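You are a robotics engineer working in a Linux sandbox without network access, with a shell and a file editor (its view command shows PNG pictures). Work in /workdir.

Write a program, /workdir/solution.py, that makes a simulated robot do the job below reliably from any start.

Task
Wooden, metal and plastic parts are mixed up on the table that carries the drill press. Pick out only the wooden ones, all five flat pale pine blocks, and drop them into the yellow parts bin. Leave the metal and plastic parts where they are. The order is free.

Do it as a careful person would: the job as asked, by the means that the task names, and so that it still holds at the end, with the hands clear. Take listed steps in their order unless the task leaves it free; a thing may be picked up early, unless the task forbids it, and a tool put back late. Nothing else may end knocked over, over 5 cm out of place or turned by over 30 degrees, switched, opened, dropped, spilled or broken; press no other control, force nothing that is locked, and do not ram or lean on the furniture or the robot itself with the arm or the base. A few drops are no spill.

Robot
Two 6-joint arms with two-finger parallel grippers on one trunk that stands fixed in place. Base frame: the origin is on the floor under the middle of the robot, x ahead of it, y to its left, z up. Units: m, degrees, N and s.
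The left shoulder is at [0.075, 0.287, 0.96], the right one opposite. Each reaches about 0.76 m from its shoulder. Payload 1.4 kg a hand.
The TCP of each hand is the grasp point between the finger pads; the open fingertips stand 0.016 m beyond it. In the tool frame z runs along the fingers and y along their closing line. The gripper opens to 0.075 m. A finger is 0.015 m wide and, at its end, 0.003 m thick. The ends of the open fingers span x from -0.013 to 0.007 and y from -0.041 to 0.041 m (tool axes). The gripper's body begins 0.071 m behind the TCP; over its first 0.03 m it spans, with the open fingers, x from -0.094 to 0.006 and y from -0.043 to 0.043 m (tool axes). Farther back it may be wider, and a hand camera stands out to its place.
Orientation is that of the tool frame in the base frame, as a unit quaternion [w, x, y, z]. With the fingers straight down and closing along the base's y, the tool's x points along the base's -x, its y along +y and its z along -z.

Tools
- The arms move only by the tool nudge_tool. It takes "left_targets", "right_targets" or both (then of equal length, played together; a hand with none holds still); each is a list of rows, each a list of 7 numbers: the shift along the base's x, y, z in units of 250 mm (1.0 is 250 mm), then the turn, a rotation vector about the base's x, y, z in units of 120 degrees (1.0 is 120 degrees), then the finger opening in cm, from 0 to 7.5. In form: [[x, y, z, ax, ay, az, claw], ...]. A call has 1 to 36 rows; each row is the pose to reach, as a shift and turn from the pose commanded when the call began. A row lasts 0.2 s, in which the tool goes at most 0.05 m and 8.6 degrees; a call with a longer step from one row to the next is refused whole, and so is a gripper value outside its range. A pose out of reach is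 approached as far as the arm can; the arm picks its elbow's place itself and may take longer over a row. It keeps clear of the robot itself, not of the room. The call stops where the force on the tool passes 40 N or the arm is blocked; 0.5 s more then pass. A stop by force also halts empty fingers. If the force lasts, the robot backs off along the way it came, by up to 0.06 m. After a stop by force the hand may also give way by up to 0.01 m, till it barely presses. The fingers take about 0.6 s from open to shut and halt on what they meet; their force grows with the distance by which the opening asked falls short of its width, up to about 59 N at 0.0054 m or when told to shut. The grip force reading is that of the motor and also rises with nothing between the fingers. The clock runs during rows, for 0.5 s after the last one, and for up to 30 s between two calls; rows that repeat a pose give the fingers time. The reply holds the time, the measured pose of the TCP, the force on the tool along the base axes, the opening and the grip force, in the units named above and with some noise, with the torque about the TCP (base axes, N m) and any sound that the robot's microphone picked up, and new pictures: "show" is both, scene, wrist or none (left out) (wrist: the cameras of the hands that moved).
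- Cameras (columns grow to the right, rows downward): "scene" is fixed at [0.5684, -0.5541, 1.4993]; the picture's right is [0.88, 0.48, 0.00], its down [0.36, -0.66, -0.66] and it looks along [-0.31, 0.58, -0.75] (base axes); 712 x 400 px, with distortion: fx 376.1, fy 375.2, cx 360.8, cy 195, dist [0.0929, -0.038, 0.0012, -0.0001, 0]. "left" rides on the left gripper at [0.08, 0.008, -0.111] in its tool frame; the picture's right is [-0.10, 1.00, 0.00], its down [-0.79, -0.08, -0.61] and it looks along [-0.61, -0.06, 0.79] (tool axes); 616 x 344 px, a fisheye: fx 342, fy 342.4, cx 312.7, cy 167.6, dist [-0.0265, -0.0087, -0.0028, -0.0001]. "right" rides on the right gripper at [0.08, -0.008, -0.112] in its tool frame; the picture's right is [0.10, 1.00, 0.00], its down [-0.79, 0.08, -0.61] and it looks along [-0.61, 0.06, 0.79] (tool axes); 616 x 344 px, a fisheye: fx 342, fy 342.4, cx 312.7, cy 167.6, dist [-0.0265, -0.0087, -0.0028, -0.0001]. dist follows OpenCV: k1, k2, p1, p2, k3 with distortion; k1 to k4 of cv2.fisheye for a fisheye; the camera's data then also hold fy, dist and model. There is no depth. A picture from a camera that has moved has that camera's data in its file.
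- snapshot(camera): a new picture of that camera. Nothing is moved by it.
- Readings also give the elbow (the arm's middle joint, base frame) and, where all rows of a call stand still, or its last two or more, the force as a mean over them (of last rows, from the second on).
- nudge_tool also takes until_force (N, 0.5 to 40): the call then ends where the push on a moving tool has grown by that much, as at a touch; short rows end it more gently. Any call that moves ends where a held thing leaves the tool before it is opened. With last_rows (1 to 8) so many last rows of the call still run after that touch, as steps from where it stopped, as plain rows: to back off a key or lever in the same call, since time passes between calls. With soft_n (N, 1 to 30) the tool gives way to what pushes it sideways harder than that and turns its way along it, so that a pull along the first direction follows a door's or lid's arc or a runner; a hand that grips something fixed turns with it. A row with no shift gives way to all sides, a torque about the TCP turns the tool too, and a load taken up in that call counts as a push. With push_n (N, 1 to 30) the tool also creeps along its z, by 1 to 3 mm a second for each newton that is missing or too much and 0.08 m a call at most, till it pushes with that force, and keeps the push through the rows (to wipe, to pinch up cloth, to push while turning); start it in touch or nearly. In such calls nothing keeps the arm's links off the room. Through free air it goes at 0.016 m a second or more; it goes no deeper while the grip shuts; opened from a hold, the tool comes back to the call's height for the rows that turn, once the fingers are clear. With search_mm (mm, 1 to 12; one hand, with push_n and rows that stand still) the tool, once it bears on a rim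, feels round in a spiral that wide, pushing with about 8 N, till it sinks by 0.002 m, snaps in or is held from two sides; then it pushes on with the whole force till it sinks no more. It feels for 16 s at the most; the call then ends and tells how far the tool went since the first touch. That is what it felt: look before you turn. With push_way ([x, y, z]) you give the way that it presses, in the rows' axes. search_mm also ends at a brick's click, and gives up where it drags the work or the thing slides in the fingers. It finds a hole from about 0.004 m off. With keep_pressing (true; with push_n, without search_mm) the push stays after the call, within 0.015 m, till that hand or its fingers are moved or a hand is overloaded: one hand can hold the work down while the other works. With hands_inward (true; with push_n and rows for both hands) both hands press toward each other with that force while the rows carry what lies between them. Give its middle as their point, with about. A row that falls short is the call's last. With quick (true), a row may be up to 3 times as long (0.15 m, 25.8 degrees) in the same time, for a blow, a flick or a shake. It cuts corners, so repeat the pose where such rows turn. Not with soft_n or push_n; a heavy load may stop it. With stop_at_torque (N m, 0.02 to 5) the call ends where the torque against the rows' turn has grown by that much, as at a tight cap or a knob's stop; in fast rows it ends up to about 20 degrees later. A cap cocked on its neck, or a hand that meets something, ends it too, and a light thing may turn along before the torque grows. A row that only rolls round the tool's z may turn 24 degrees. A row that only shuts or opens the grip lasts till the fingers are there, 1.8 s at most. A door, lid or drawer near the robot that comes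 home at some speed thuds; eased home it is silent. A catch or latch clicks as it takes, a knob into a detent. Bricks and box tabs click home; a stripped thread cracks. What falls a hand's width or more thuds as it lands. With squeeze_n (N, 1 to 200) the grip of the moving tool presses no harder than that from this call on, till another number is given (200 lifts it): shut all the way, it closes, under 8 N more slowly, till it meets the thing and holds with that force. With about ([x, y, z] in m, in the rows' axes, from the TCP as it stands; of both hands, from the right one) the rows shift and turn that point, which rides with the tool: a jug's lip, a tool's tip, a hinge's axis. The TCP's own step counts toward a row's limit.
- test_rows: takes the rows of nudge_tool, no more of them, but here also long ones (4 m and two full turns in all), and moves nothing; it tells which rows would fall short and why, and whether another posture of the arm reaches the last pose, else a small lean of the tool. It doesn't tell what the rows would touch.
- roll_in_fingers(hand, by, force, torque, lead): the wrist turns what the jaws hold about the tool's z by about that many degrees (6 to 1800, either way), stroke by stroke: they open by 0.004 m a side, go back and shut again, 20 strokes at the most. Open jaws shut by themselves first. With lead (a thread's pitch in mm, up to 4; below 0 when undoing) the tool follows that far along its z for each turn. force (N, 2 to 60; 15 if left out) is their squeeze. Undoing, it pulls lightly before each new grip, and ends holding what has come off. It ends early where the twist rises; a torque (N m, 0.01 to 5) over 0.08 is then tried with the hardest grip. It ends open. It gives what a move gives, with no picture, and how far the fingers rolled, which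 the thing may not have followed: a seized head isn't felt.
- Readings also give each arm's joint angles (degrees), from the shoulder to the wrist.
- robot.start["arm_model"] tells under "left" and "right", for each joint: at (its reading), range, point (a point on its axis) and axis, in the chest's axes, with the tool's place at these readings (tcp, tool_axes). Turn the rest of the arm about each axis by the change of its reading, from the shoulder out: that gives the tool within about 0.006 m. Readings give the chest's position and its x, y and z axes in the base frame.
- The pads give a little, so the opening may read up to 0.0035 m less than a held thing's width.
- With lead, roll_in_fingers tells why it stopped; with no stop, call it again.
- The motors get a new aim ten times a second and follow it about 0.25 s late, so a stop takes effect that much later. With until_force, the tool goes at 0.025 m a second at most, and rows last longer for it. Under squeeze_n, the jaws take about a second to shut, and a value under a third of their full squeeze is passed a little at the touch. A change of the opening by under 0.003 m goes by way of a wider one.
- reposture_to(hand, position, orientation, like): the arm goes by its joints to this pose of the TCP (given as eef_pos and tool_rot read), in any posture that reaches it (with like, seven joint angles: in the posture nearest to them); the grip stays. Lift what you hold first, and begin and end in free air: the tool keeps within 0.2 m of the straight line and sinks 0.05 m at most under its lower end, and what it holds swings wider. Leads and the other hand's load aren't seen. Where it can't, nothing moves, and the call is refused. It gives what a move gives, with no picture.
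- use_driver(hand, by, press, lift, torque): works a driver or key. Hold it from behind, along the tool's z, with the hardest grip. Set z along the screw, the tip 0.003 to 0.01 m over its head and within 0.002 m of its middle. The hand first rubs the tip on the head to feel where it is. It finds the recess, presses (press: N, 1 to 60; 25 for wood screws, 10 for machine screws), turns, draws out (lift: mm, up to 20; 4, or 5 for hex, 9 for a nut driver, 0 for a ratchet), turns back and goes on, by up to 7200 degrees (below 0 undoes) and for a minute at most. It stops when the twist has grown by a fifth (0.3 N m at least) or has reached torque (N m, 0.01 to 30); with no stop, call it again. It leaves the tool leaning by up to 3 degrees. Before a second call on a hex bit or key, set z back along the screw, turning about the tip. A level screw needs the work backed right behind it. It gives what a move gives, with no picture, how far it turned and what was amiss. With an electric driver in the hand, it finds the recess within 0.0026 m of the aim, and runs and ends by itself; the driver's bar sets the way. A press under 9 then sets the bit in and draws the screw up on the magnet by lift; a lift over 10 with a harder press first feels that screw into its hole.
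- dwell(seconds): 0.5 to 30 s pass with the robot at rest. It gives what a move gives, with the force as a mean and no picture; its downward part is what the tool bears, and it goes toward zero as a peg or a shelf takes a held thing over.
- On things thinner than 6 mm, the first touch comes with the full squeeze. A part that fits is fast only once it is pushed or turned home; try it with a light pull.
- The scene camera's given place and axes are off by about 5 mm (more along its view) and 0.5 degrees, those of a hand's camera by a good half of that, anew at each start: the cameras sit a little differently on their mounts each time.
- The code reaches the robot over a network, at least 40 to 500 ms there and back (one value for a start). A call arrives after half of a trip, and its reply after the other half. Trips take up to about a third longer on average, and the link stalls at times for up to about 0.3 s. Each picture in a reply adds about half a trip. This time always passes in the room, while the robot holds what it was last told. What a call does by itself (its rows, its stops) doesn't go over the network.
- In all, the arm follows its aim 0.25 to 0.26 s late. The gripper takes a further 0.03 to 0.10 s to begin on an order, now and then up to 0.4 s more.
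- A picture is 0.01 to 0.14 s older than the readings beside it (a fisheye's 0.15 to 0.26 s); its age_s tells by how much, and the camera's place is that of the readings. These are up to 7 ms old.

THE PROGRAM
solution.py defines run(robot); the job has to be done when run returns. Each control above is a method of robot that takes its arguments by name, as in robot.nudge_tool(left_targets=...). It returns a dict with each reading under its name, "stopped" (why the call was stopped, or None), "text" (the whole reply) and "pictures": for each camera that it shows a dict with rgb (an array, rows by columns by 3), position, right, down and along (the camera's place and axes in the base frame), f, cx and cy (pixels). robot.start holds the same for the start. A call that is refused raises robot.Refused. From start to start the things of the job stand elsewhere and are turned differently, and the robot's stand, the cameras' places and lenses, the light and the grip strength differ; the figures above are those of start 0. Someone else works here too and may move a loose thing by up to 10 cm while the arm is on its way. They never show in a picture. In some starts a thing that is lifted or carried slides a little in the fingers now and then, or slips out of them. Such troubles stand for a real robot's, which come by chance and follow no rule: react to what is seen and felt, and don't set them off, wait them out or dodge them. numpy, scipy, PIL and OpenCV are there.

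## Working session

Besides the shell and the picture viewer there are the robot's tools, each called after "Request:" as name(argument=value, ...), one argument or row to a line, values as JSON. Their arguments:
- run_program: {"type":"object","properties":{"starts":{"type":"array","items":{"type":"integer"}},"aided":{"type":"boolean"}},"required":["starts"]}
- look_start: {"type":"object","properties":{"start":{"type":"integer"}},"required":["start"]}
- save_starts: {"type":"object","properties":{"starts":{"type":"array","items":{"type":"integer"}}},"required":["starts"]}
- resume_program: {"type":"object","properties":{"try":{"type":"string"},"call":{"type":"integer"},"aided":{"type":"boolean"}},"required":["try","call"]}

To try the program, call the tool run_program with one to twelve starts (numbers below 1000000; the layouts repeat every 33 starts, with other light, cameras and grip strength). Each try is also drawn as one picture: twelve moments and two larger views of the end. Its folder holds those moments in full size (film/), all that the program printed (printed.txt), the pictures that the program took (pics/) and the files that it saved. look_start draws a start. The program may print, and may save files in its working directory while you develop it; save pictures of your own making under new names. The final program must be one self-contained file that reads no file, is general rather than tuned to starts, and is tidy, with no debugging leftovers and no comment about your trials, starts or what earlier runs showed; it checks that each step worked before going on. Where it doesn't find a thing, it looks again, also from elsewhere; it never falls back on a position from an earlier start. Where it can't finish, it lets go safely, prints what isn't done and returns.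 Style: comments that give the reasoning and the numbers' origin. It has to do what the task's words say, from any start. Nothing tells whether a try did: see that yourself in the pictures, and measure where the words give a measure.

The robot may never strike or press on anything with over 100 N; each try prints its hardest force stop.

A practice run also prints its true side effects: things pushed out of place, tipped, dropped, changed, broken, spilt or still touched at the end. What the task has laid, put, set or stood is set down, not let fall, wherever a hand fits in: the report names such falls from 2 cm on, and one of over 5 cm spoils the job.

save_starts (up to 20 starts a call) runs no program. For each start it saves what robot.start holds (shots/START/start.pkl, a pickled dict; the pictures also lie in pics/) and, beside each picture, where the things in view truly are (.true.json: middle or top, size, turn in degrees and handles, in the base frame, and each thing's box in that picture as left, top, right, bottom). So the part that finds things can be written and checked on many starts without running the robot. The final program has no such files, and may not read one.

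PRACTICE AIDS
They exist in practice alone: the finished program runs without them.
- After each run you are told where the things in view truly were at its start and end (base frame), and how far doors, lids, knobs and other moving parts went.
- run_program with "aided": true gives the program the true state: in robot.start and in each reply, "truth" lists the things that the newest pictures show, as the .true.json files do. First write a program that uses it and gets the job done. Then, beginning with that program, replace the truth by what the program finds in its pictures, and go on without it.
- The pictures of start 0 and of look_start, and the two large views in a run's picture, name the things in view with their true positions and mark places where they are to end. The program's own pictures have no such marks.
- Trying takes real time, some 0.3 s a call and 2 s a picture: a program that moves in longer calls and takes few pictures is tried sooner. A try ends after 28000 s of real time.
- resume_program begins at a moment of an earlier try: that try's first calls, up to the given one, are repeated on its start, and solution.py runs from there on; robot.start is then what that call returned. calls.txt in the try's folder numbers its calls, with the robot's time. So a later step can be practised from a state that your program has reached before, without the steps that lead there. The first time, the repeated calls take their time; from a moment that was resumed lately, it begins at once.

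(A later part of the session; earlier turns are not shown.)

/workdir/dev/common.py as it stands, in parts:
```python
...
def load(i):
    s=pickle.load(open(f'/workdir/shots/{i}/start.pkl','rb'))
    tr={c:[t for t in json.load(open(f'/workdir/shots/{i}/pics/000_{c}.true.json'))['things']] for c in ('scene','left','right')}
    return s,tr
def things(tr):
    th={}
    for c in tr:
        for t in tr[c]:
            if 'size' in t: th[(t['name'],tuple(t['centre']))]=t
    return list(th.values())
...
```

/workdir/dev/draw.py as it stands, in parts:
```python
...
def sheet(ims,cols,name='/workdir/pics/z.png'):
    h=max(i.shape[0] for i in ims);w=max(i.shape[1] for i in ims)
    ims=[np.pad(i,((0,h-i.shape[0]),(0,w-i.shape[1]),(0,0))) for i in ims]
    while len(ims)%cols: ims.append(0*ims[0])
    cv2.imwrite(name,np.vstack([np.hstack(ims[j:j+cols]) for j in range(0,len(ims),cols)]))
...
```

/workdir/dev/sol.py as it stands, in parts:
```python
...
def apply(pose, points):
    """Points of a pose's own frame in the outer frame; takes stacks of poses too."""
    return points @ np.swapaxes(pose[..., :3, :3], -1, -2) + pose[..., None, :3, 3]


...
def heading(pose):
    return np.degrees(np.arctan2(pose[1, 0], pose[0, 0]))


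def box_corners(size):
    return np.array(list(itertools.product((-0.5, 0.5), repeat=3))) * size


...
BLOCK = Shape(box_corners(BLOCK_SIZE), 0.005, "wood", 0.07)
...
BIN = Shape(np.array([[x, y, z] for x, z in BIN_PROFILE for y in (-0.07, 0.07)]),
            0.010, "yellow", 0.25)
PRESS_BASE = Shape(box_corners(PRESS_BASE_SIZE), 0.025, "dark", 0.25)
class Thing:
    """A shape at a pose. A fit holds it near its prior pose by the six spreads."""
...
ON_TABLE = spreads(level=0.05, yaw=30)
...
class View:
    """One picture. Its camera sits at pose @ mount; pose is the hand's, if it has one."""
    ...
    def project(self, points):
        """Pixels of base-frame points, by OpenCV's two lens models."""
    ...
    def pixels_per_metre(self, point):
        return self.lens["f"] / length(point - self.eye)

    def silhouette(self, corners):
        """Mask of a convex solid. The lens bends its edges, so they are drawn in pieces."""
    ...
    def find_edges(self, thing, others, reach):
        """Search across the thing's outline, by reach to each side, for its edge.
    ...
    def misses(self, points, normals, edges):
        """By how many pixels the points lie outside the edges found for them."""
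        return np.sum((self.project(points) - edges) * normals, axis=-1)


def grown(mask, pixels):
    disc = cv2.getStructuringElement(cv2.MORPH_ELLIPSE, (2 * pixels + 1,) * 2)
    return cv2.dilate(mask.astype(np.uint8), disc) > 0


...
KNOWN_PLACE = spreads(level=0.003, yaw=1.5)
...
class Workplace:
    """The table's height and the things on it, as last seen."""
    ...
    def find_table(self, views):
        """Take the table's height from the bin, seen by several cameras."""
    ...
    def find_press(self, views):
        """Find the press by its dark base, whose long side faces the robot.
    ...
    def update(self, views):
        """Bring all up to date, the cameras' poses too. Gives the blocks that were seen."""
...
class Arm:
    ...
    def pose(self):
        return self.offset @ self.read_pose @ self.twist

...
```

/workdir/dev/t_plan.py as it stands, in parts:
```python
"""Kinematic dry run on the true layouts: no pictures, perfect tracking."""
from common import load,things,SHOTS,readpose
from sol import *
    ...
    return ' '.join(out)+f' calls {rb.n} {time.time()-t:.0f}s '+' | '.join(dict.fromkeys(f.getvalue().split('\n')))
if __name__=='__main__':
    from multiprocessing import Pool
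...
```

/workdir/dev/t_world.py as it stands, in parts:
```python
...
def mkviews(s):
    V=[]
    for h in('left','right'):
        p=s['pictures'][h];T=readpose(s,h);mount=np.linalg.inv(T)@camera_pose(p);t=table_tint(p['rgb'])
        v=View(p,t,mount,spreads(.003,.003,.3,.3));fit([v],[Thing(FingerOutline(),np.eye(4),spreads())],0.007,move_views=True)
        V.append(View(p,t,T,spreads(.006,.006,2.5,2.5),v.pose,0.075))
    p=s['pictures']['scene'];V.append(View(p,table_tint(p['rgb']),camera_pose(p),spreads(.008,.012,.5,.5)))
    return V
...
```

```bash
cd /workdir/dev; export OPENBLAS_NUM_THREADS=1; python - <<'E'
from t_world import *
out={}
for i in range(20):
    r=[]
    for k in (i,i+33,i+66):
        s,tr=load(k);V=mkviews(s);w=Workplace();w.find_table(V);w.find_press(V)
        b=[t for t in things(tr) if t['name']=='parts bin'][0]
        if w.press: r.append(w.press.pose[:2,3]-[0,.114]-(w.bin.pose[:2,3]-b['centre'][:2]))
    m=np.median(r,0);out[i]=(round(round(m[0]/.05)*.05,2),round(round((m[1]+.04)/.05)*.05-.04,2))
    print(i,(np.array(r)*1e3).round().astype(int).tolist())
open('common.py','a').write(f'BIT={out}\n')
E
sed -i "s/;bit=\[t for c in tr.*$/;bit=BIT[i%33]/; s/^from common import load,things,SHOTS,readpose/from common import load,things,SHOTS,readpose,BIT/" t_plan.py; time python t_plan.py
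```

```text
0 [[696, -41], [696, -37], [704, 15]]
1 [[745, -45], [745, -44], [752, -42]]
2 [[655, -95], [688, -94], [698, -90]]
3 [[634, -88], [603, -90], [608, -92]]
4 [[650, -89], [647, -91]]
5 [[688, -286], [707, -39], [700, -37]]
6 [[602, -90], [652, -82], [644, -88]]
7 [[637, -93], [647, -93], [645, -92]]
8 [[651, -44], [640, -47], [649, -42]]
9 [[690, -93], [705, -91], [685, -100]]
10 [[705, -88], [698, -88]]
11 [[701, -42], [687, -44], [685, -44]]
12 [[693, -41], [683, -48], [687, -47]]
13 [[188, -34], [688, -38], [689, -48]]
14 [[695, -42], [700, -38], [690, -43]]
15 [[745, -38], [754, -41], [745, -51]]
16 [[754, -33], [734, -43]]
17 [[699, -47], [698, -52], [687, -46]]
18 [[681, -92], [701, -91], [678, -91]]
19 [[696, -44], [686, -47], [697, -44]]
0: L0.2/-0 (x-52 z5 p-0) L0.5/-12 (x35 z19 p-6) L0.5/-36 (x-46 z33 p-24) R0.1/-24 ->[42 -5] L0.0/-12 (x35 z33 p-12) R0.0/-12 ->[42 -5] L0.0/-12 (x-46 z43 p-12) calls 88 3s Setback: no free path | in the bin: [3, 2] | 
1: L0.3/-0 (x-52 z14 p-12) L0.9/-24 (x35 z18 p-6) R0.4/15 ->[48 -7] L0.1/-24 (x-46 z33 p-24) R0.1/-24 ->[46 -9] L0.1/-24 (x41 z41 p-0) R1.6/-24 ->[48 -7] L0.1/-24 (x-46 z43 p-24) calls 101 3s in the bin: [3, 2] | 
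2: L0.2/-0 (x-52 z5 p-0) L0.7/-24 (x35 z18 p-6) SLIDEl[53 -7][-70  -7]/-45 L1.8/15 (x-46 z35 p-0) R0.1/-0 ->[42 -5] L0.0/-12 (x35 z33 p-12) R0.0/-12 ->[42 -5] L0.0/-12 (x-46 z43 p-12) calls 96 3s Setback: no free path | in the bin: [3, 2] | 
3: L0.7/-12 (x-46 z19 p-6) L1.7/-36 (x35 z22 p-12) SLIDEl[33  2][ 18 -30]/-0 L0.1/-12 (x-46 z29 p-6) SLIDEl[46 -2][-68 -17]/-45 L0.9/-0 (x35 z33 p-12) R0.1/-24 ->[ 38 -15] L0.1/-24 (x-46 z52 p-12) calls 91 3s Setback: no free path | in the bin: [3, 2] | 
4: L0.7/-24 (x-46 z18 p-6) SLIDEl[36  0][ 16 -31]/-0 L0.2/-12 (x41 z39 p-30) R0.7/-36 ->[40 -7] L0.0/-12 (x-46 z33 p-12) R0.6/-36 ->[40 -7] L0.0/-12 (x41 z46 p-30) R0.0/-12 ->[40 -7] L0.0/-12 (x-46 z43 p-12) calls 108 3s in the bin: [3, 2] | 
5: L0.3/-0 (x-52 z5 p-0) L0.5/-12 (x35 z19 p-6) R0.8/-36 ->[44 -1] L0.0/-12 (x-46 z33 p-0) R0.3/-36 ->[42 -5] L0.0/-12 (x35 z33 p-12) R0.0/-12 ->[42 -5] L0.0/-12 (x-46 z43 p-12) calls 100 3s in the bin: [3, 2] | 
6: L0.3/-0 (x-52 z10 p6) L0.3/-36 (x35 z26 p-6) L0.6/-12 (x-46 z29 p-6) L0.5/-36 (x35 z33 p-24) R0.3/-36 ->[38 -9] L0.0/-12 (x-46 z48 p-6) calls 74 2s in the bin: [3, 2] | 
7: L0.3/-0 (x-52 z14 p-12) L0.6/-36 (x41 z30 p-0) L1.0/-24 (x-46 z33 p-12) R0.5/15 ->[36 -9] L0.0/-12 (x35 z33 p-12) R0.3/-0 ->[36 -9] L0.0/-12 (x-46 z43 p-12) calls 87 3s in the bin: [3, 2] | 
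8: L0.4/-0 (x-52 z14 p-12) L0.3/-36 (x35 z30 p-0) L0.1/-24 (x-46 z33 p-12) R0.4/-0 ->[36 -9] L0.0/-12 (x35 z33 p-0) R0.1/-24 ->[38 -9] L0.0/-12 (x-46 z43 p-12) calls 87 2s in the bin: [3, 2] | 
9: L1.2/-12 (x-52 z10 p-18) L1.1/-36 (x41 z30 p-0) R0.4/15 ->[ 42 -13] L0.1/-24 (x-46 z38 p-18) R0.4/15 ->[ 42 -13] L0.1/-24 (x41 z41 p-0) R0.0/-12 ->[ 42 -11] L0.1/-24 (x-46 z43 p-24) calls 100 3s in the bin: [3, 2] | 
10: SLIDEl[39 -3][-19 -30]/-0 L0.4/-24 (x-52 z10 p-30) SLIDEl[54 -9][-47  18]/-45 R0.8/-36 ->[48 -5] L0.6/-24 (x35 z18 p-6) R0.0/-12 ->[ 42 -11] L0.1/-24 (x-46 z33 p-24) R0.0/-12 ->[40 -7] L0.0/-12 (x35 z33 p-12) R0.0/-12 ->[40 -7] L0.0/-12 (x-46 z52 p-24) calls 129 3s in the bin: [3, 2] | 
11: L0.8/-0 (x-52 z5 p-0) L0.3/-36 (x35 z18 p-18) L0.7/-24 (x-46 z33 p-12) R0.2/-24 ->[ 44 -11] L0.1/-24 (x35 z38 p-18) R0.0/-12 ->[ 44 -11] L0.1/-24 (x-46 z43 p-24) calls 87 2s in the bin: [3, 2] | 
12: L0.1/-24 (x-46 z18 p-6) L0.7/-24 (x35 z26 p-24) SLIDEl[51 -4][-17 -11]/-30 L0.9/-36 (x-46 z37 p-18) R1.4/-36 ->[42 -5] L0.0/-12 (x35 z33 p-24) R0.0/-12 ->[42 -5] L0.0/-12 (x-46 z43 p-12) calls 95 3s in the bin: [3, 2] | 
13: L0.2/-0 (x-52 z5 p-0) L0.7/-24 (x41 z10 p-18) SLIDEl[53 -3][-70  -2]/-45 L0.3/-0 (x-46 z33 p-0) R0.3/-36 ->[42 -5] L0.0/-12 (x35 z38 p-18) R0.0/-12 ->[42 -5] L0.0/-12 (x-46 z43 p-12) calls 95 3s in the bin: [3, 2] | 
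14: L0.4/-12 (x-46 z19 p-6) SLIDEl[38  6][ 33 -37]/-0 L0.1/-24 (x35 z18 p-6) R0.4/-36 ->[44 -3] L0.0/-12 (x-46 z33 p-0) R0.3/-36 ->[44 -3] L0.0/-12 (x35 z33 p-12) R0.0/-12 ->[42 -5] L0.0/-12 (x-46 z43 p-12) calls 108 3s in the bin: [3, 2] | 
15: L0.3/-36 (x-46 z26 p-6) L0.9/-24 (x35 z23 p-12) SLIDEl[41  4][18 -9]/-0 L0.7/-24 (x-46 z33 p-12) R1.8/-36 ->[48 -7] L0.1/-24 (x35 z33 p-12) R0.0/-12 ->[46 -9] L0.1/-24 (x-46 z43 p-24) calls 95 3s in the bin: [3, 2] | 
16: L1.6/-0 (x-46 z19 p-6) L0.7/-24 (x35 z23 p-12) L1.0/-36 (x-46 z33 p-24) SLIDEl[56  5][ -2 -20]/-45 L0.3/-36 (x35 z33 p-24) SLIDEl[ 56 -10][-34  -8]/-45 L0.7/-36 (x-46 z48 p-30) calls 77 2s in the bin: [3, 2] | 
17: L0.4/-12 (x-46 z19 p-6) L0.3/-36 (x35 z22 p-12) L0.7/-24 (x-46 z33 p-12) R0.2/-12 ->[ 42 -13] L0.1/-24 (x35 z33 p-12) R0.0/-12 ->[42 -5] L0.0/-12 (x-46 z43 p-12) calls 88 2s in the bin: [3, 2] | 
18: L0.6/-0 (x-52 z5 p-0) L0.3/-36 (x35 z23 p-24) SLIDEl[51 -4][-46 -20]/-30 L0.4/-24 (x-46 z33 p-12) SLIDEr[ 55 -26][-20   1]/0 R0.1/-24 ->[42 -5] L0.0/-12 (x35 z33 p-24) R0.0/-12 ->[42 -5] L0.0/-12 (x-46 z43 p-12) calls 104 3s in the bin: [3, 2] | 
19: L0.3/-36 (x-46 z22 p-12) L1.2/-36 (x41 z30 p-0) SLIDEl[35  2][ 31 -16]/-0 L0.0/-12 (x-46 z33 p-12) R0.3/-36 ->[42 -5] L0.0/-12 (x35 z33 p-12) R0.0/-12 ->[ 42 -13] L0.1/-24 (x-46 z43 p-24) calls 95 3s in the bin: [3, 2] | 
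real	0m27.416s
user	0m50.492s
sys	0m3.315s
```

Request:
run_program(
  starts=[100,102],
)

```text
start 100: the program ran to its end; ended at 207 s after 119 calls; force stops 0; side effects: drill block is still touched; picture: runs/007_start100/film.png
truly, at the start (base frame, m): pine blank middle [0.39, -0.192, 0.709], turned 5.0 degrees; parts bin middle [0.496, 0.161, 0.745], turned -85.0 degrees; pine blank middle [0.45, 0.023, 0.709], turned 93.0 degrees; pine blank middle [0.45, -0.077, 0.709], turned 85.0 degrees; pine blank middle [0.552, -0.203, 0.709], turned 71.0 degrees; pine blank middle [0.535, -0.084, 0.709], turned -89.0 degrees; battery connector middle [0.38, -0.027, 0.708], turned 90.0 degrees; sprocket middle [0.38, -0.127, 0.707], turned 90.0 degrees
truly, at the end (base frame, m): pine blank middle [0.39, -0.192, 0.709], turned 5.0 degrees; parts bin middle [0.496, 0.162, 0.745], turned -86.0 degrees; pine blank middle [0.537, 0.162, 0.713], turned 180.0 degrees; pine blank middle [0.462, 0.158, 0.725], turned -178.0 degrees; pine blank middle [0.552, -0.203, 0.709], turned 71.0 degrees; pine blank middle [0.284, -0.408, 0.987], turned 1.0 degrees; drill press plug middle [0.44, 0.555, 0.772], turned 0.0 degrees; drill press cord middle [0.579, 0.405, 0.706]; sprocket middle [0.38, -0.127, 0.707], turned 90.0 degrees
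truly, parts that move: vacuum cleaner power button slides from 0 (shut) to 2 (open) mm: -0 at the start, -0 to -0 on the way, -0 at the end; drill bit turns from 0 (shut) to 360 (open) degrees: 0 at the start, 0 to 0 on the way, 0 at the end
Setback: the hand does not come to rest over the block
Setback: a block is no longer where it was
Setback: a block is no longer where it was
Setback: a block is no longer where it was
Setback: a block is no longer where it was
Setback: a block is no longer where it was
Setback: a block is no longer where it was
Setback: a block is no longer where it was
Setback: a finger stands on something
Setback: no free path
Setback: no free path
Setback: no free path
Setback: no free path
Setback: no free path
Setback: no free path
Setback: no free path
Setback: no free path
Setback: no free path
Setback: no free path
Setback: no free path
Setback: no free path
Setback: no free path
Setback: no free path
Setback: no free path
Setback: no free path
in the bin: [1, 1]
cpu 22 looks 34

start 102: the program ran to its end; ended at 309 s after 193 calls; force stops 0; side effects: none; picture: runs/007_start102/film.png
truly, at the start (base frame, m): pine blank middle [0.426, -0.277, 0.709], turned -95.0 degrees; parts bin middle [0.39, 0.131, 0.745], turned 90.0 degrees; pine blank middle [0.329, 0.015, 0.709], turned 0.0 degrees; pine blank middle [0.35, -0.129, 0.709], turned 85.0 degrees; pine blank middle [0.456, -0.129, 0.709], turned -167.0 degrees; pine blank middle [0.457, -0.018, 0.709], turned -76.0 degrees; sprocket middle [0.28, -0.179, 0.707], turned 90.0 degrees; battery connector middle [0.28, -0.079, 0.708], turned 90.0 degrees; wheel hub middle [0.57, -0.259, 0.709], turned 90.0 degrees; drill bit middle [0.65, -0.09,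 1.209], turned to 0.0 degrees (shut 0.0, open 360.0); drill press cord middle [0.479, 0.355, 0.706]
truly, at the end (base frame, m): pine blank middle [0.344, 0.129, 0.762], turned 0.0 degrees; parts bin middle [0.39, 0.131, 0.745], turned 90.0 degrees; pine blank middle [0.428, 0.127, 0.723], turned 1.0 degrees; pine blank middle [0.339, 0.13, 0.713], turned 180.0 degrees; pine blank middle [0.33, 0.13, 0.732], turned 180.0 degrees; pine blank middle [0.426, 0.129, 0.743], turned 0.0 degrees; drill press plug middle [0.34, 0.505, 0.772], turned 0.0 degrees; drill press cord middle [0.479, 0.355, 0.706]; sprocket middle [0.28, -0.179, 0.707], turned 90.0 degrees; belt sander plug middle [0.58, 0.505, 0.772], turned 0.0 degrees; battery connector middle [0.28, -0.079, 0.708], turned 90.0 degrees
truly, parts that move: drill bit turns from 0 (shut) to 360 (open) degrees: 0 at the start, 0 to 0 on the way, 0 at the end
Setback: a finger stands on something
Setback: a finger stands on something
Setback: no block can be reached
Setback: no block can be reached
Setback: no block can be reached
Setback: no block can be reached
Setback: no block can be reached
Setback: no block can be reached
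Setback: no block can be reached
Setback: no block can be reached
Setback: no block can be reached
Setback: no block can be reached
Setback: no block can be reached
Setback: no block can be reached
in the bin: [3, 2]
cpu 29 looks 49
```

```bash
cd /workdir/runs; cut -c1-250 007_start100/trace.txt | sed 's/, /,/g' | head -150
```

```text
 look 0 corr [-2.  -3.4 -4.4 -0.6 -1.6 -0.1] seen [(379,-197,5),(525,-89,90),(442,-82,86),(541,-209,70),(443,19,92)] kept [] marks [(483,156,-175)] parts [[652,-215],[372,-35],[369,-130]]
SEARCH []
     5.2 l n15 at [269,410,991,0,0,0] lag [-1,0,0] F [-2.4,-0.8,-2.2] w 0.075  
     8.4 r n11 at [331,-200,971,25,0,-27] lag [1,0,0] F [2.4,2.0,1.9] w 0.075  
 look 1 corr [-3.3 -2.8 -0.6 -0.7 -0.2  0.3] seen [(542,-209,70),(526,-90,90),(443,21,92),(442,-82,86),(905,366,41)] kept [(379,-197,5)] marks [(483,157,-176)] parts [[372,-35],[369,-130],[649,-214]]
 look 2 corr [-1.6 -2.8  0.5 -0.7  0.1  0.3] seen [(542,-209,70),(526,-90,90),(443,21,92),(443,-82,86),(932,390,40)] kept [(379,-197,5)] marks [(483,157,-176),(746,66,89)] parts [[372,-35],[369,-130],[655,-215]]
PICK ['left',(443,21,92)]
    13.1 r n11 at [267,-407,992,0,0,0] lag [-3,3,1] F [-2.4,2.2,-2.5] w 0.075  
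    17.4 l n17 at [445,65,816,-88,0,0] lag [3,1,7] F [3.5,-2.3,1.8] w 0.075  
 look 3 corr [-5.8 -2.1 -4.7  1.1 -2.3  1.2] seen [(442,-81,86),(442,21,93)] kept [(542,-209,70),(526,-90,90),(932,390,40),(379,-197,5)] marks [(487,156,-175),(745,66,89)] parts [[372,-35],[369,-130],[655,-215]]
    20.3 l n 5 at [445,44,746,-88,1,0] lag [4,0,6] F [-1.7,0.9,1.4] w 0.075  
    21.4 l n 1 at [442,45,740,-88,0,0] lag [4,1,6] F [1.4,-1.4,1.7] w 0.075  
 look 4 corr [ 1.7  0.7  0.1  0.6 -0.6  0.8] seen [(446,-8,94)] kept [(542,-209,70),(526,-90,90),(932,390,40),(379,-197,5)] marks [(488,157,-175),(742,65,88)] parts [[372,-35],[369,-130],[655,-215]]
    24.7 l n 7 at [451,-4,749,-87,1,-12] lag [5,-1,8] F [-1.3,0.3,1.8] w 0.075  
    25.8 l n 1 at [446,-2,739,-86,0,-12] lag [5,0,6] F [0.4,0.5,0.9] w 0.075  
    26.9 l n 1 at [446,-2,739,-86,0,-12] lag [4,1,4] F [-2.7,2.7,1.2] w 0.075  
 look 5 corr [ 0.8  0.5 -0.4  0.3 -0.2 -0. ] seen [(446,-77,86),(444,21,94)] kept [(542,-209,70),(526,-90,90),(932,390,40),(379,-197,5)] marks [(488,157,-175),(741,64,89)] parts [[372,-35],[369,-130],[655,-215]]
    30.2 l n 7 at [445,38,748,-87,1,-1] lag [2,-6,8] F [-0.6,-0.2,1.6] w 0.075  
    31.6 l n 1 at [440,46,736,-86,-1,1] lag [-1,-4,4] F [-9.6,6.5,1.9] w 0.075  
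    32.7 l n 1 at [443,46,736,-86,0,0] lag [-1,-2,1] F [0.4,-0.2,0.6] w 0.075  
    33.9 l n 1 at [442,46,738,-86,0,0] lag [-2,0,-1] F [-3.6,2.8,0.3] w 0.075  
    34.9 l n 1 at [443,45,739,-86,0,0] lag [-1,0,-2] F [-0.4,0.6,0.4] w 0.075  
 look 6 corr [-0.8 -0.5 -0.2  0.1 -0.  -0.2] seen [(447,-6,93)] kept [(542,-209,70),(526,-90,90),(932,390,40),(379,-197,5)] marks [(489,157,-175),(742,64,89)] parts [[372,-35],[369,-130],[655,-215]]
    38.2 l n 7 at [450,1,743,-87,0,-12] lag [3,2,2] F [1.9,0.1,1.3] w 0.075  
    39.3 l n 1 at [447,-1,741,-86,0,-12] lag [3,1,2] F [1.5,-0.6,1.0] w 0.075  
 look 7 corr [ 0.6  0.4  0.1 -0.1 -0.1  0.1] seen [(446,-77,86),(444,21,94)] kept [(542,-209,70),(526,-90,90),(932,390,40),(379,-197,5)] marks [(489,157,-175),(741,64,89)] parts [[372,-35],[369,-130],[655,-215]]
    42.6 l n 7 at [444,41,747,-86,0,0] lag [2,-3,7] F [-2.7,1.6,2.3] w 0.075  
    43.7 l n 1 at [443,44,740,-86,0,0] lag [1,-3,6] F [-0.4,-1.2,1.1] w 0.075  
SETBACK ('the hand does not come to rest over the block',)
RECOVER []
    45.1 l n 3 at [438,46,759,-86,-1,1] lag [-4,3,-11] F [-0.7,0.0,-3.3] w 0.075  
PICK ['left',(444,21,94)]
    47.3 l n 6 at [439,61,805,-86,0,0] lag [-2,-4,-4] F [4.6,-4.1,-0.7] w 0.075  
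 look 8 corr [-1.7 -1.9 -1.3 -0.6 -0.1 -0.2] seen [(447,-77,86),(445,21,94)] kept [(542,-209,70),(526,-90,90),(932,390,40),(379,-197,5)] marks [(489,158,-175),(740,64,90)] parts [[372,-35],[369,-130],[655,-215]]
    50.2 l n 5 at [448,40,747,-87,0,-1] lag [4,-4,8] F [1.3,-0.3,1.3] w 0.075  
    51.3 l n 1 at [443,44,739,-87,0,0] lag [2,-3,6] F [2.0,-1.3,0.6] w 0.075  
 look 9 corr [ 0.9  1.  -0.  -0.   0.2  0.6] seen [(447,-27,93)] kept [(542,-209,70),(526,-90,90),(932,390,40),(379,-197,5)] marks [(489,158,-175),(739,63,90)] parts [[372,-35],[369,-130],[655,-215]]
SETBACK ('a block is no longer where it was',)
RECOVER []
    53.7 l n 3 at [440,48,759,-86,-1,1] lag [-3,2,-10] F [0.4,-0.1,-2.2] w 0.075  
PICK ['left',(447,-27,93)]
    55.8 l n 6 at [444,0,803,-87,-1,-11] lag [-2,2,-8] F [0.1,0.3,-2.0] w 0.075  
 look 10 corr [-1.6 -0.7  0.5 -0.1  0.1 -1.4] seen [(442,-81,85),(382,-197,5),(527,-88,91),(442,21,93)] kept [(542,-209,70),(932,390,40)] marks [(489,158,-175),(737,62,90)] parts [[369,-130],[655,-215],[372,-34]]
SETBACK ('a block is no longer where it was',)
RECOVER []
    58.2 l n 2 at [443,0,830,-88,-1,-11] lag [1,0,-3] F [0.1,-0.5,-1.0] w 0.075  
PICK ['left',(442,21,93)]
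    60.3 l n 6 at [439,65,803,-87,-1,0] lag [-2,1,-7] F [3.7,-3.2,-1.4] w 0.075  
 look 11 corr [-0.2 -0.9 -0.3 -0.  -0.2 -0.1] seen [(443,-79,85),(443,21,93)] kept [(382,-197,5),(527,-88,91),(542,-209,70),(932,390,40)] marks [(489,157,-175),(737,62,89)] parts [[369,-130],[655,-215],[372,-34]]
    63.2 l n 5 at [446,44,747,-87,0,0] lag [4,1,7] F [-5.0,3.6,1.3] w 0.075  
    64.2 l n 1 at [442,43,741,-88,0,0] lag [3,-1,8] F [0.2,0.2,2.5] w 0.075  
 look 12 corr [ 0.6  0.8 -0.1 -0.2  0.3  0.6] seen [(444,-26,92)] kept [(382,-197,5),(527,-88,91),(542,-209,70),(932,390,40)] marks [(489,157,-176),(736,61,89)] parts [[369,-130],[655,-215],[372,-34]]
SETBACK ('a block is no longer where it was',)
RECOVER []
    66.7 l n 3 at [439,46,765,-87,-1,0] lag [-4,2,-6] F [3.7,-2.4,-1.0] w 0.075  
PICK ['left',(444,-26,92)]
    68.7 l n 5 at [440,2,804,-88,-1,-11] lag [-3,3,-6] F [1.7,-0.9,-1.2] w 0.075  
 look 13 corr [-0.4 -0.3 -0.2  0.2 -0.3 -0.5] seen [(442,-81,85),(382,-196,5),(527,-88,91),(443,20,93)] kept [(542,-209,70),(932,390,40)] marks [(489,157,-176),(737,61,90)] parts [[369,-130],[655,-215],[372,-33]]
SETBACK ('a block is no longer where it was',)
RECOVER []
    70.9 l n 2 at [438,3,827,-88,-1,-10] lag [-2,1,-8] F [0.6,-1.1,-0.8] w 0.075  
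PICK ['left',(443,20,93)]
    73.0 l n 6 at [438,62,807,-87,-1,0] lag [-2,-1,-3] F [-1.0,0.6,-1.6] w 0.075  
 look 14 corr [-0.8 -1.2  0.4 -0.2 -0.2 -0. ] seen [(443,-80,85),(443,20,93)] kept [(382,-196,5),(527,-88,91),(542,-209,70),(932,390,40)] marks [(489,157,-176),(736,61,90)] parts [[369,-130],[655,-215],[372,-33]]
    76.0 l n 5 at [445,41,746,-87,1,-1] lag [3,-2,7] F [-0.9,1.4,1.4] w 0.075  
    77.1 l n 1 at [441,43,739,-87,0,0] lag [2,-2,5] F [1.3,-1.7,-0.8] w 0.075  
 look 15 corr [ 0.7  0.8 -0.7 -0.1  0.3  0.6] seen [(444,-34,92)] kept [(382,-196,5),(527,-88,91),(542,-209,70),(932,390,40)] marks [(489,157,-176),(735,60,90)] parts [[369,-130],[655,-215],[372,-33]]
SETBACK ('a block is no longer where it was',)
RECOVER []
    79.6 l n 3 at [438,47,755,-87,-2,1] lag [-4,3,-12] F [0.5,-0.5,-1.8] w 0.075  
PICK ['left',(444,-34,92)]
    81.8 l n 6 at [441,13,804,-88,-1,-11] lag [-2,3,-7] F [5.2,-2.6,-1.0] w 0.075  
 look 16 corr [-0.4 -0.3  0.4  0.4 -0.3 -0.6] seen [(442,-81,85),(383,-196,5),(442,30,93)] kept [(527,-88,91),(542,-209,70),(932,390,40)] marks [(489,157,-176),(736,60,90)] parts [[369,-130],[655,-215],[372,-33]]
SETBACK ('a block is no longer where it was',)
RECOVER []
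    84.1 l n 2 at [439,16,824,-88,-1,-10] lag [-2,3,-10] F [-0.4,1.3,-3.0] w 0.075  
PICK ['left',(442,30,93)]
    86.0 l n 5 at [444,46,815,-88,1,-1] lag [3,-7,5] F [-0.8,0.1,1.2] w 0.075  
 look 17 corr [-0.8 -1.   0.8 -0.5 -0.2 -0. ] seen [(442,-80,85),(443,10,93),(383,-196,5)] kept [(527,-88,91),(542,-209,70),(932,390,40)] marks [(489,157,-176),(736,60,90)] parts [[369,-130],[655,-215],[372,-33]]
    88.9 l n 5 at [445,30,749,-88,0,-1] lag [3,-3,9] F [0.2,-0.4,1.6] w 0.075  
    90.0 l n 1 at [442,33,739,-87,0,0] lag [2,-2,8] F [3.9,-3.7,0.4] w 0.075  
 look 18 corr [ 0.8  1.2 -0.5  0.1  0.5  0.6] seen [(442,10,93)] kept [(442,-80,85),(383,-196,5),(527,-88,91),(542,-209,70),(932,390,40)] marks [(489,156,-177),(736,60,90)] parts [[369,-130],[655,-215],[372,-33]]
    92.7 l n 4 at [443,33,712,-87,0,0] lag [3,-2,10] F [-0.8,0.9,1.2] w 0.075  
    94.7 l n 2 at [442,33,710,-87,0,0] lag [2,-2,8] F [-2.1,1.6,2.1] w 0.0591  
    96.3 l n 4 at [438,37,730,-87,-1,1] lag [-3,5,-10] F [-2.8,2.0,-2.1] w 0.0591  
 look 19 corr [ 0.  -0.1 -0.3 -0.  -0.   0.1] seen [] kept [(442,-80,85),(383,-196,5),(527,-88,91),(542,-209,70),(932,390,40)] marks [(489,156,-177),(736,59,90)] parts [[369,-130],[655,-215],[372,-33]] held [-36.2   0.    7.9]
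STORE ['left']
   103.1 l n24 at [504,156,825,3,0,-12] lag [0,-1,3] F [-6.0,2.0,-1.0] w 0.0591  
 look 20 corr [-1.3 -0.4  1.7 -1.5 -2.4 -0.5] seen [(527,-89,91),(544,-209,70),(442,-81,85)] kept [(383,-196,5),(932,390,40)] marks [(489,158,-178),(735,59,89)] parts [[369,-130],[655,-215],[372,-33]] held [-36.1   0.1   8.1] -
   105.5 l n 2 at [503,158,822,2,0,-12] lag [0,-1,2] F [-5.3,2.0,-1.3] w 0.0591  
   107.9 l n 8 at [505,157,726,2,0,-12] lag [1,-1,6] F [-5.1,1.4,2.8] w 0.0591  
   109.2 l n 2 at [505,157,726,2,0,-12] lag [1,-1,6] F [-1.7,0.4,0.9] w 0.069  
   111.5 l n 7 at [500,159,815,2,0,-11] lag [-3,0,-8] F [-0.8,0.4,-2.5] w 0.069  
   112.9 l n 2 at [500,159,815,2,0,-11] lag [-3,1,-7] F [0.2,-1.2,-2.9] w 0.075  
 look 21 corr [ 0.5  0.2 -0.2  0.2  0.1  0.2] seen [(527,-89,91),(442,-82,85)] kept [(544,-209,70),(383,-196,5),(932,390,40)] marks [(487,159,-179),(735,58,90)] parts [[369,-130],[655,-215],[372,-33]]
PICK ['left',(442,-82,85)]
   119.6 l n24 at [445,-74,820,-94,1,-36] lag [2,0,9] F [0.9,0.3,1.1] w 0.075  
 look 22 corr [ 1.5  0.5 -0.5  2.7 -2.  -0.3] seen [(544,-209,70),(383,-196,5)] kept [(527,-89,91),(442,-82,85),(932,390,40)] marks [(487,159,-179),(735,58,90)] parts [[369,-130],[655,-215],[372,-33]]
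SETBACK ('a block is no longer where it was',)
RECOVER []
   122.1 l n 3 at [446,-74,841,-95,2,-33] lag [0,0,-8] F [7.8,-4.7,-1.1] w 0.075  
PICK ['left',(442,-82,85)]
   124.0 l n 5 at [421,-35,806,-95,-1,-24] lag [-2,-1,-5] F [4.4,-3.1,-0.8] w 0.075  
 look 23 corr [-0.6 -0.2 -0.9  0.  -0.2  0.4] seen [(382,-195,5),(442,-81,85),(527,-89,91),(544,-208,70)] kept [(932,390,40)] marks [(487,159,-179),(736,58,90)] parts [[369,-130],[655,-215],[372,-33]]
   127.2 l n 6 at [445,-76,748,-95,0,-24] lag [2,-1,6] F [-5.9,6.5,1.5] w 0.075  
   128.2 l n 1 at [443,-75,743,-95,0,-24] lag [2,-1,7] F [-9.3,6.8,2.1] w 0.075  
 look 24 corr [-0.4  1.2 -0.2  0.3  0.4  0. ] seen [(442,-81,85),(527,-89,91),(382,-196,6)] kept [(544,-208,70),(932,390,40)] marks [(487,159,-179),(736,57,90)] parts [[369,-130],[655,-215],[371,-37]]
   131.2 l n 5 at [438,-92,732,-95,-1,-35] lag [-4,1,-9] F [3.6,-3.6,-1.4] w 0.075  
   132.2 l n 1 at [442,-92,741,-95,0,-36] lag [-3,3,-8] F [5.7,-4.4,-1.2] w 0.075  
 look 25 corr [-1.5 -0.9  0.6 -0.1 -0.2 -0.4] seen [(443,-81,85),(528,-88,91),(545,-207,70),(383,-197,6)] kept [(932,390,40)] marks [(487,159,-179),(736,56,91)] parts [[369,-130],[655,-215],[371,-37]]
   135.1 l n 5 at [445,-97,725,-95,1,-37] lag [0,-1,6] F [-1.6,1.9,1.6] w 0.075  
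SETBACK ('a finger stands on something',)
RECOVER []
   136.6 l n 3 at [441,-95,743,-95,0,-36] lag [-3,2,-12] F [-3.4,2.3,-1.8] w 0.075  
PICK ['left',(443,-81,85)]
   138.9 l n 7 at [444,-75,805,-95,0,-36] lag [0,-2,-6] F [4.0,-2.8,-0.7] w 0.075  
 look 26 corr [ 0.3 -1.   0.7  0.1 -0.1 -0.3] seen [(383,-195,5),(544,-208,71),(443,-81,85)] kept [(528,-88,91),(932,390,40)] marks [(487,159,-179),(737,58,90)] parts [[369,-130],[655,-215],[371,-37],[388,-118]]
   141.9 l n 5 at [446,-78,753,-95,0,-25] lag [3,-3,12] F [-0.6,1.0,1.7] w 0.075  
   142.9 l n 1 at [443,-75,741,-95,0,-24] lag [3,-2,10] F [0.7,0.4,0.6] w 0.075  
 look 27 corr [ 1.   1.3  0.2 -0.3  0.   0.8] seen [(442,-81,85),(527,-88,91),(382,-196,6)] kept [(544,-208,71),(932,390,40)] marks [(487,159,-179),(737,57,90)] parts [[369,-130],[655,-215],[388,-118],[371,-35]]
   145.8 l n 5 at [443,-73,708,-94,0,-24] lag [3,-1,7] F [-4.9,4.3,1.9] w 0.075  
   146.9 l n 1 at [444,-75,709,-95,0,-24] lag [3,-1,5] F [4.3,-3.6,-1.0] w 0.075  
   148.9 l n 2 at [443,-75,708,-95,0,-24] lag [3,-1,5] F [1.0,-1.1,0.9] w 0.0591  
   150.5 l n 4 at [439,-71,727,-95,-1,-23] lag [-4,4,-15] F [0.1,0.1,-2.3] w 0.0591  
 look 28 corr [ 0.1  0.2 -0.6  0.1  0.2  0. ] seen [(527,-88,91)] kept [(382,-196,6),(544,-208,71),(932,390,40)] marks [(487,159,-179),(736,57,90)] parts [[369,-130],[655,-215],[388,-118],[369,-36]] held [-3.8  0.1 10.7] -24
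STORE ['left']
   157.1 l n23 at [437,157,822,1,0,-23] lag [-2,0,-2] F [-1.7,0.3,-1.4] w 0.0591  
 look 29 corr [-2.5  0.8  5.1 -1.7 -2.5 -0.2] seen [(525,-88,91),(542,-209,71)] kept [(382,-196,6),(932,390,40)] marks [(490,157,-177),(739,59,91)] parts [[369,-130],[655,-215],[388,-118],[369,-36]] held [-3.5  0.3 10.1] -24
   159.5 l n 2 at [441,156,825,3,0,-24] lag [-2,1,0] F [-3.3,2.1,-2.4] w 0.0591  
   162.1 l n 8 at [446,154,730,3,0,-25] lag [4,-1,10] F [-1.3,-0.2,3.5] w 0.0591  
   163.3 l n 2 at [443,155,726,3,0,-24] lag [2,0,6] F [-1.4,0.4,2.3] w 0.069  
   165.6 l n 7 at [439,157,816,3,0,-23] lag [-2,2,-8] F [2.1,-0.6,-2.4] w 0.069  
   166.8 l n 2 at [439,157,816,3,0,-23] lag [-2,2,-7] F [0.8,-0.6,-2.0] w 0.075  
 look 30 corr [-0.2  0.6 -0.3  0.1 -0.3  0.2] seen [(525,-88,91),(542,-209,71)] kept [(382,-196,6),(932,390,40)] marks [(489,157,-177),(740,58,91)] parts [[369,-130],[655,-215],[388,-118],[369,-36]]
PICK ['right',(525,-88,91)]
   172.1 l n17 at [267,411,987,0,0,0] lag [-3,1,-3] F [-1.3,-1.6,-2.2] w 0.075  
   176.8 r n19 at [471,-96,815,-89,1,15] lag [1,-3,4] F [-4.5,-1.2,0.6] w 0.075  
 look 31 corr [ 0.8 -2.1 -4.7 -0.4 -1.  -0.5] seen [(526,-89,91),(542,-208,71)] kept [(382,-196,6),(932,390,40)] marks [(489,157,-177),(739,58,91)] parts [[369,-130],[655,-215],[388,-118],[369,-36]]
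   180.2 r n 8 at [530,-89,746,-89,1,15] lag [4,-1,5] F [-6.0,-1.6,1.1] w 0.075  
   181.3 r n 1 at [528,-89,742,-89,0,15] lag [6,-1,5] F [1.5,0.0,0.8] w 0.075  
   182.5 r n 1 at [527,-88,741,-89,0,15] lag [6,-1,5] F [-1.3,-0.9,1.1] w 0.075  
 look 32 corr [-1.8 -1.6 -3.7  0.  -1.6 -0.2] seen [(527,-90,90),(380,-197,5)] kept [(542,-208,71),(932,390,40)] marks [(489,157,-177),(742,62,91)] parts [[655,-215],[369,-36]]
   185.1 r n 4 at [522,-90,710,-89,0,15] lag [1,-2,5] F [-6.6,-1.3,1.9] w 0.075  
   186.2 r n 1 at [528,-89,711,-90,0,15] lag [1,-2,5] F [-8.6,-1.6,1.3] w 0.075  
   188.2 r n 2 at [530,-88,711,-90,0,15] lag [3,-1,5] F [0.7,0.5,0.8] w 0.0591  
   189.9 r n 4 at [524,-92,733,-90,-1,15] lag [-3,-2,-8] F [0.7,0.7,-0.5] w 0.0591  
 look 33 corr [ 0.1  0.8 -0.3  0.   0.   0.1] seen [(381,-198,5)] kept [(542,-208,71),(932,390,40)] marks [(489,157,-177),(741,60,90)] parts [[655,-215],[369,-36],[368,-136]] held [-4.1 -0.1 10.4] 14
HAND_OVER ['right']
SETBACK ('no free path',)
RECOVER []
```

```bash
cd /workdir/dev; export OPENBLAS_NUM_THREADS=1; cat > rep.py <<'E'
"""Replay logged looks through the present perception code."""
import pickle,glob,sys,cv2,numpy as np
from sol import *
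from draw import sheet
_c={}
def log(run):
    if run not in _c:
        _c.clear(); _c[run]=pickle.load(open(sorted(glob.glob(f'/workdir/runs/*{run}/log.pkl'))[-1],'rb'))
    return _c[run]
def world(state):
    d=pickle.loads(state);w=Workplace()
    for k,x in d.items():
        if k=='blocks': x=[Thing(BLOCK,p,ON_TABLE) for p in x]
        elif k=='bin' and x is not None: x=Thing(BIN,x,KNOWN_PLACE)
        elif k=='press' and x is not None: x=Thing(PRESS_BASE,x,KNOWN_PLACE)
        setattr(w,k,x)
    return w
def views(e,prior=True):
    V=[]
    for d in e['views']:
        lens={**d['lens'],'rgb':cv2.imdecode(d['lens']['rgb'],1)}
        v=View(lens,d['tint'],d['prior'],d['spread'],d['mount'],d['opening'])
        if d.get('held') is not None: v.hidden|=grown(v.silhouette(apply(v.pose@d['held'],BLOCK.corners)),12)
        if not prior: v.pose=d['pose']
        V.append(v)
    return V
def draw(v,w,k=1.,label=''):
    im=cv2.resize(v.lens['rgb'][...,::-1].copy(),None,fx=k,fy=k,interpolation=cv2.INTER_CUBIC);T=w.blocks+w.landmarks
    for t in T:
        pts,n,e,_=v.find_edges(t,T,0.004)
        if not len(pts): continue
        m=v.misses(pts,n,e); ok=np.abs(m)<np.maximum(1.5,.002*v.pixels_per_metre(pts))
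        for p,o in zip(v.project(pts),ok): cv2.circle(im,tuple((((p+.5)*k-.5)*16).astype(int)),18,(0,200,0) if o else (255,0,255),-1,cv2.LINE_AA,4)
    for p,s in w.parts:
        q=v.project(apply(p,box_corners(s*[1,1,0])[[0,2,6,4]]))
        cv2.polylines(im,[(q*k).astype(np.int32)],True,(255,128,0),1,cv2.LINE_AA)
    cv2.putText(im,label,(5,im.shape[0]-8),0,.6,(255,255,255),2)
    return im
def th(t): return (*(t.pose[:2,3]*1e3).round().astype(int).tolist(),round(heading(t.pose)))
if __name__=='__main__':
    # rep.py old|new run:k,k run:k
    ims=[]
    for a in sys.argv[2:]:
        run,ks=a.split(':')
        for k in map(int,ks.split(',')):
            e=log(run)[k]
            if sys.argv[1]=='new':
                w=world(e['state']);V=views(e);seen=w.update(V);print(run,k,[th(b) for b in seen],'kept',[th(b) for b in w.blocks if b not in seen],[th(b) for b in w.landmarks])
            else: w=world(e['after']);V=views(e,False)
            ims+=[draw(v,w,1.,f'{run}:{k}') for v in V]
    sheet(ims,3 if len(ims)>4 else min(2,len(ims)))
E
python rep.py old t100:2,3,4,18,19,20,21,22,29,30,31,33
```

```text
(no output)
```

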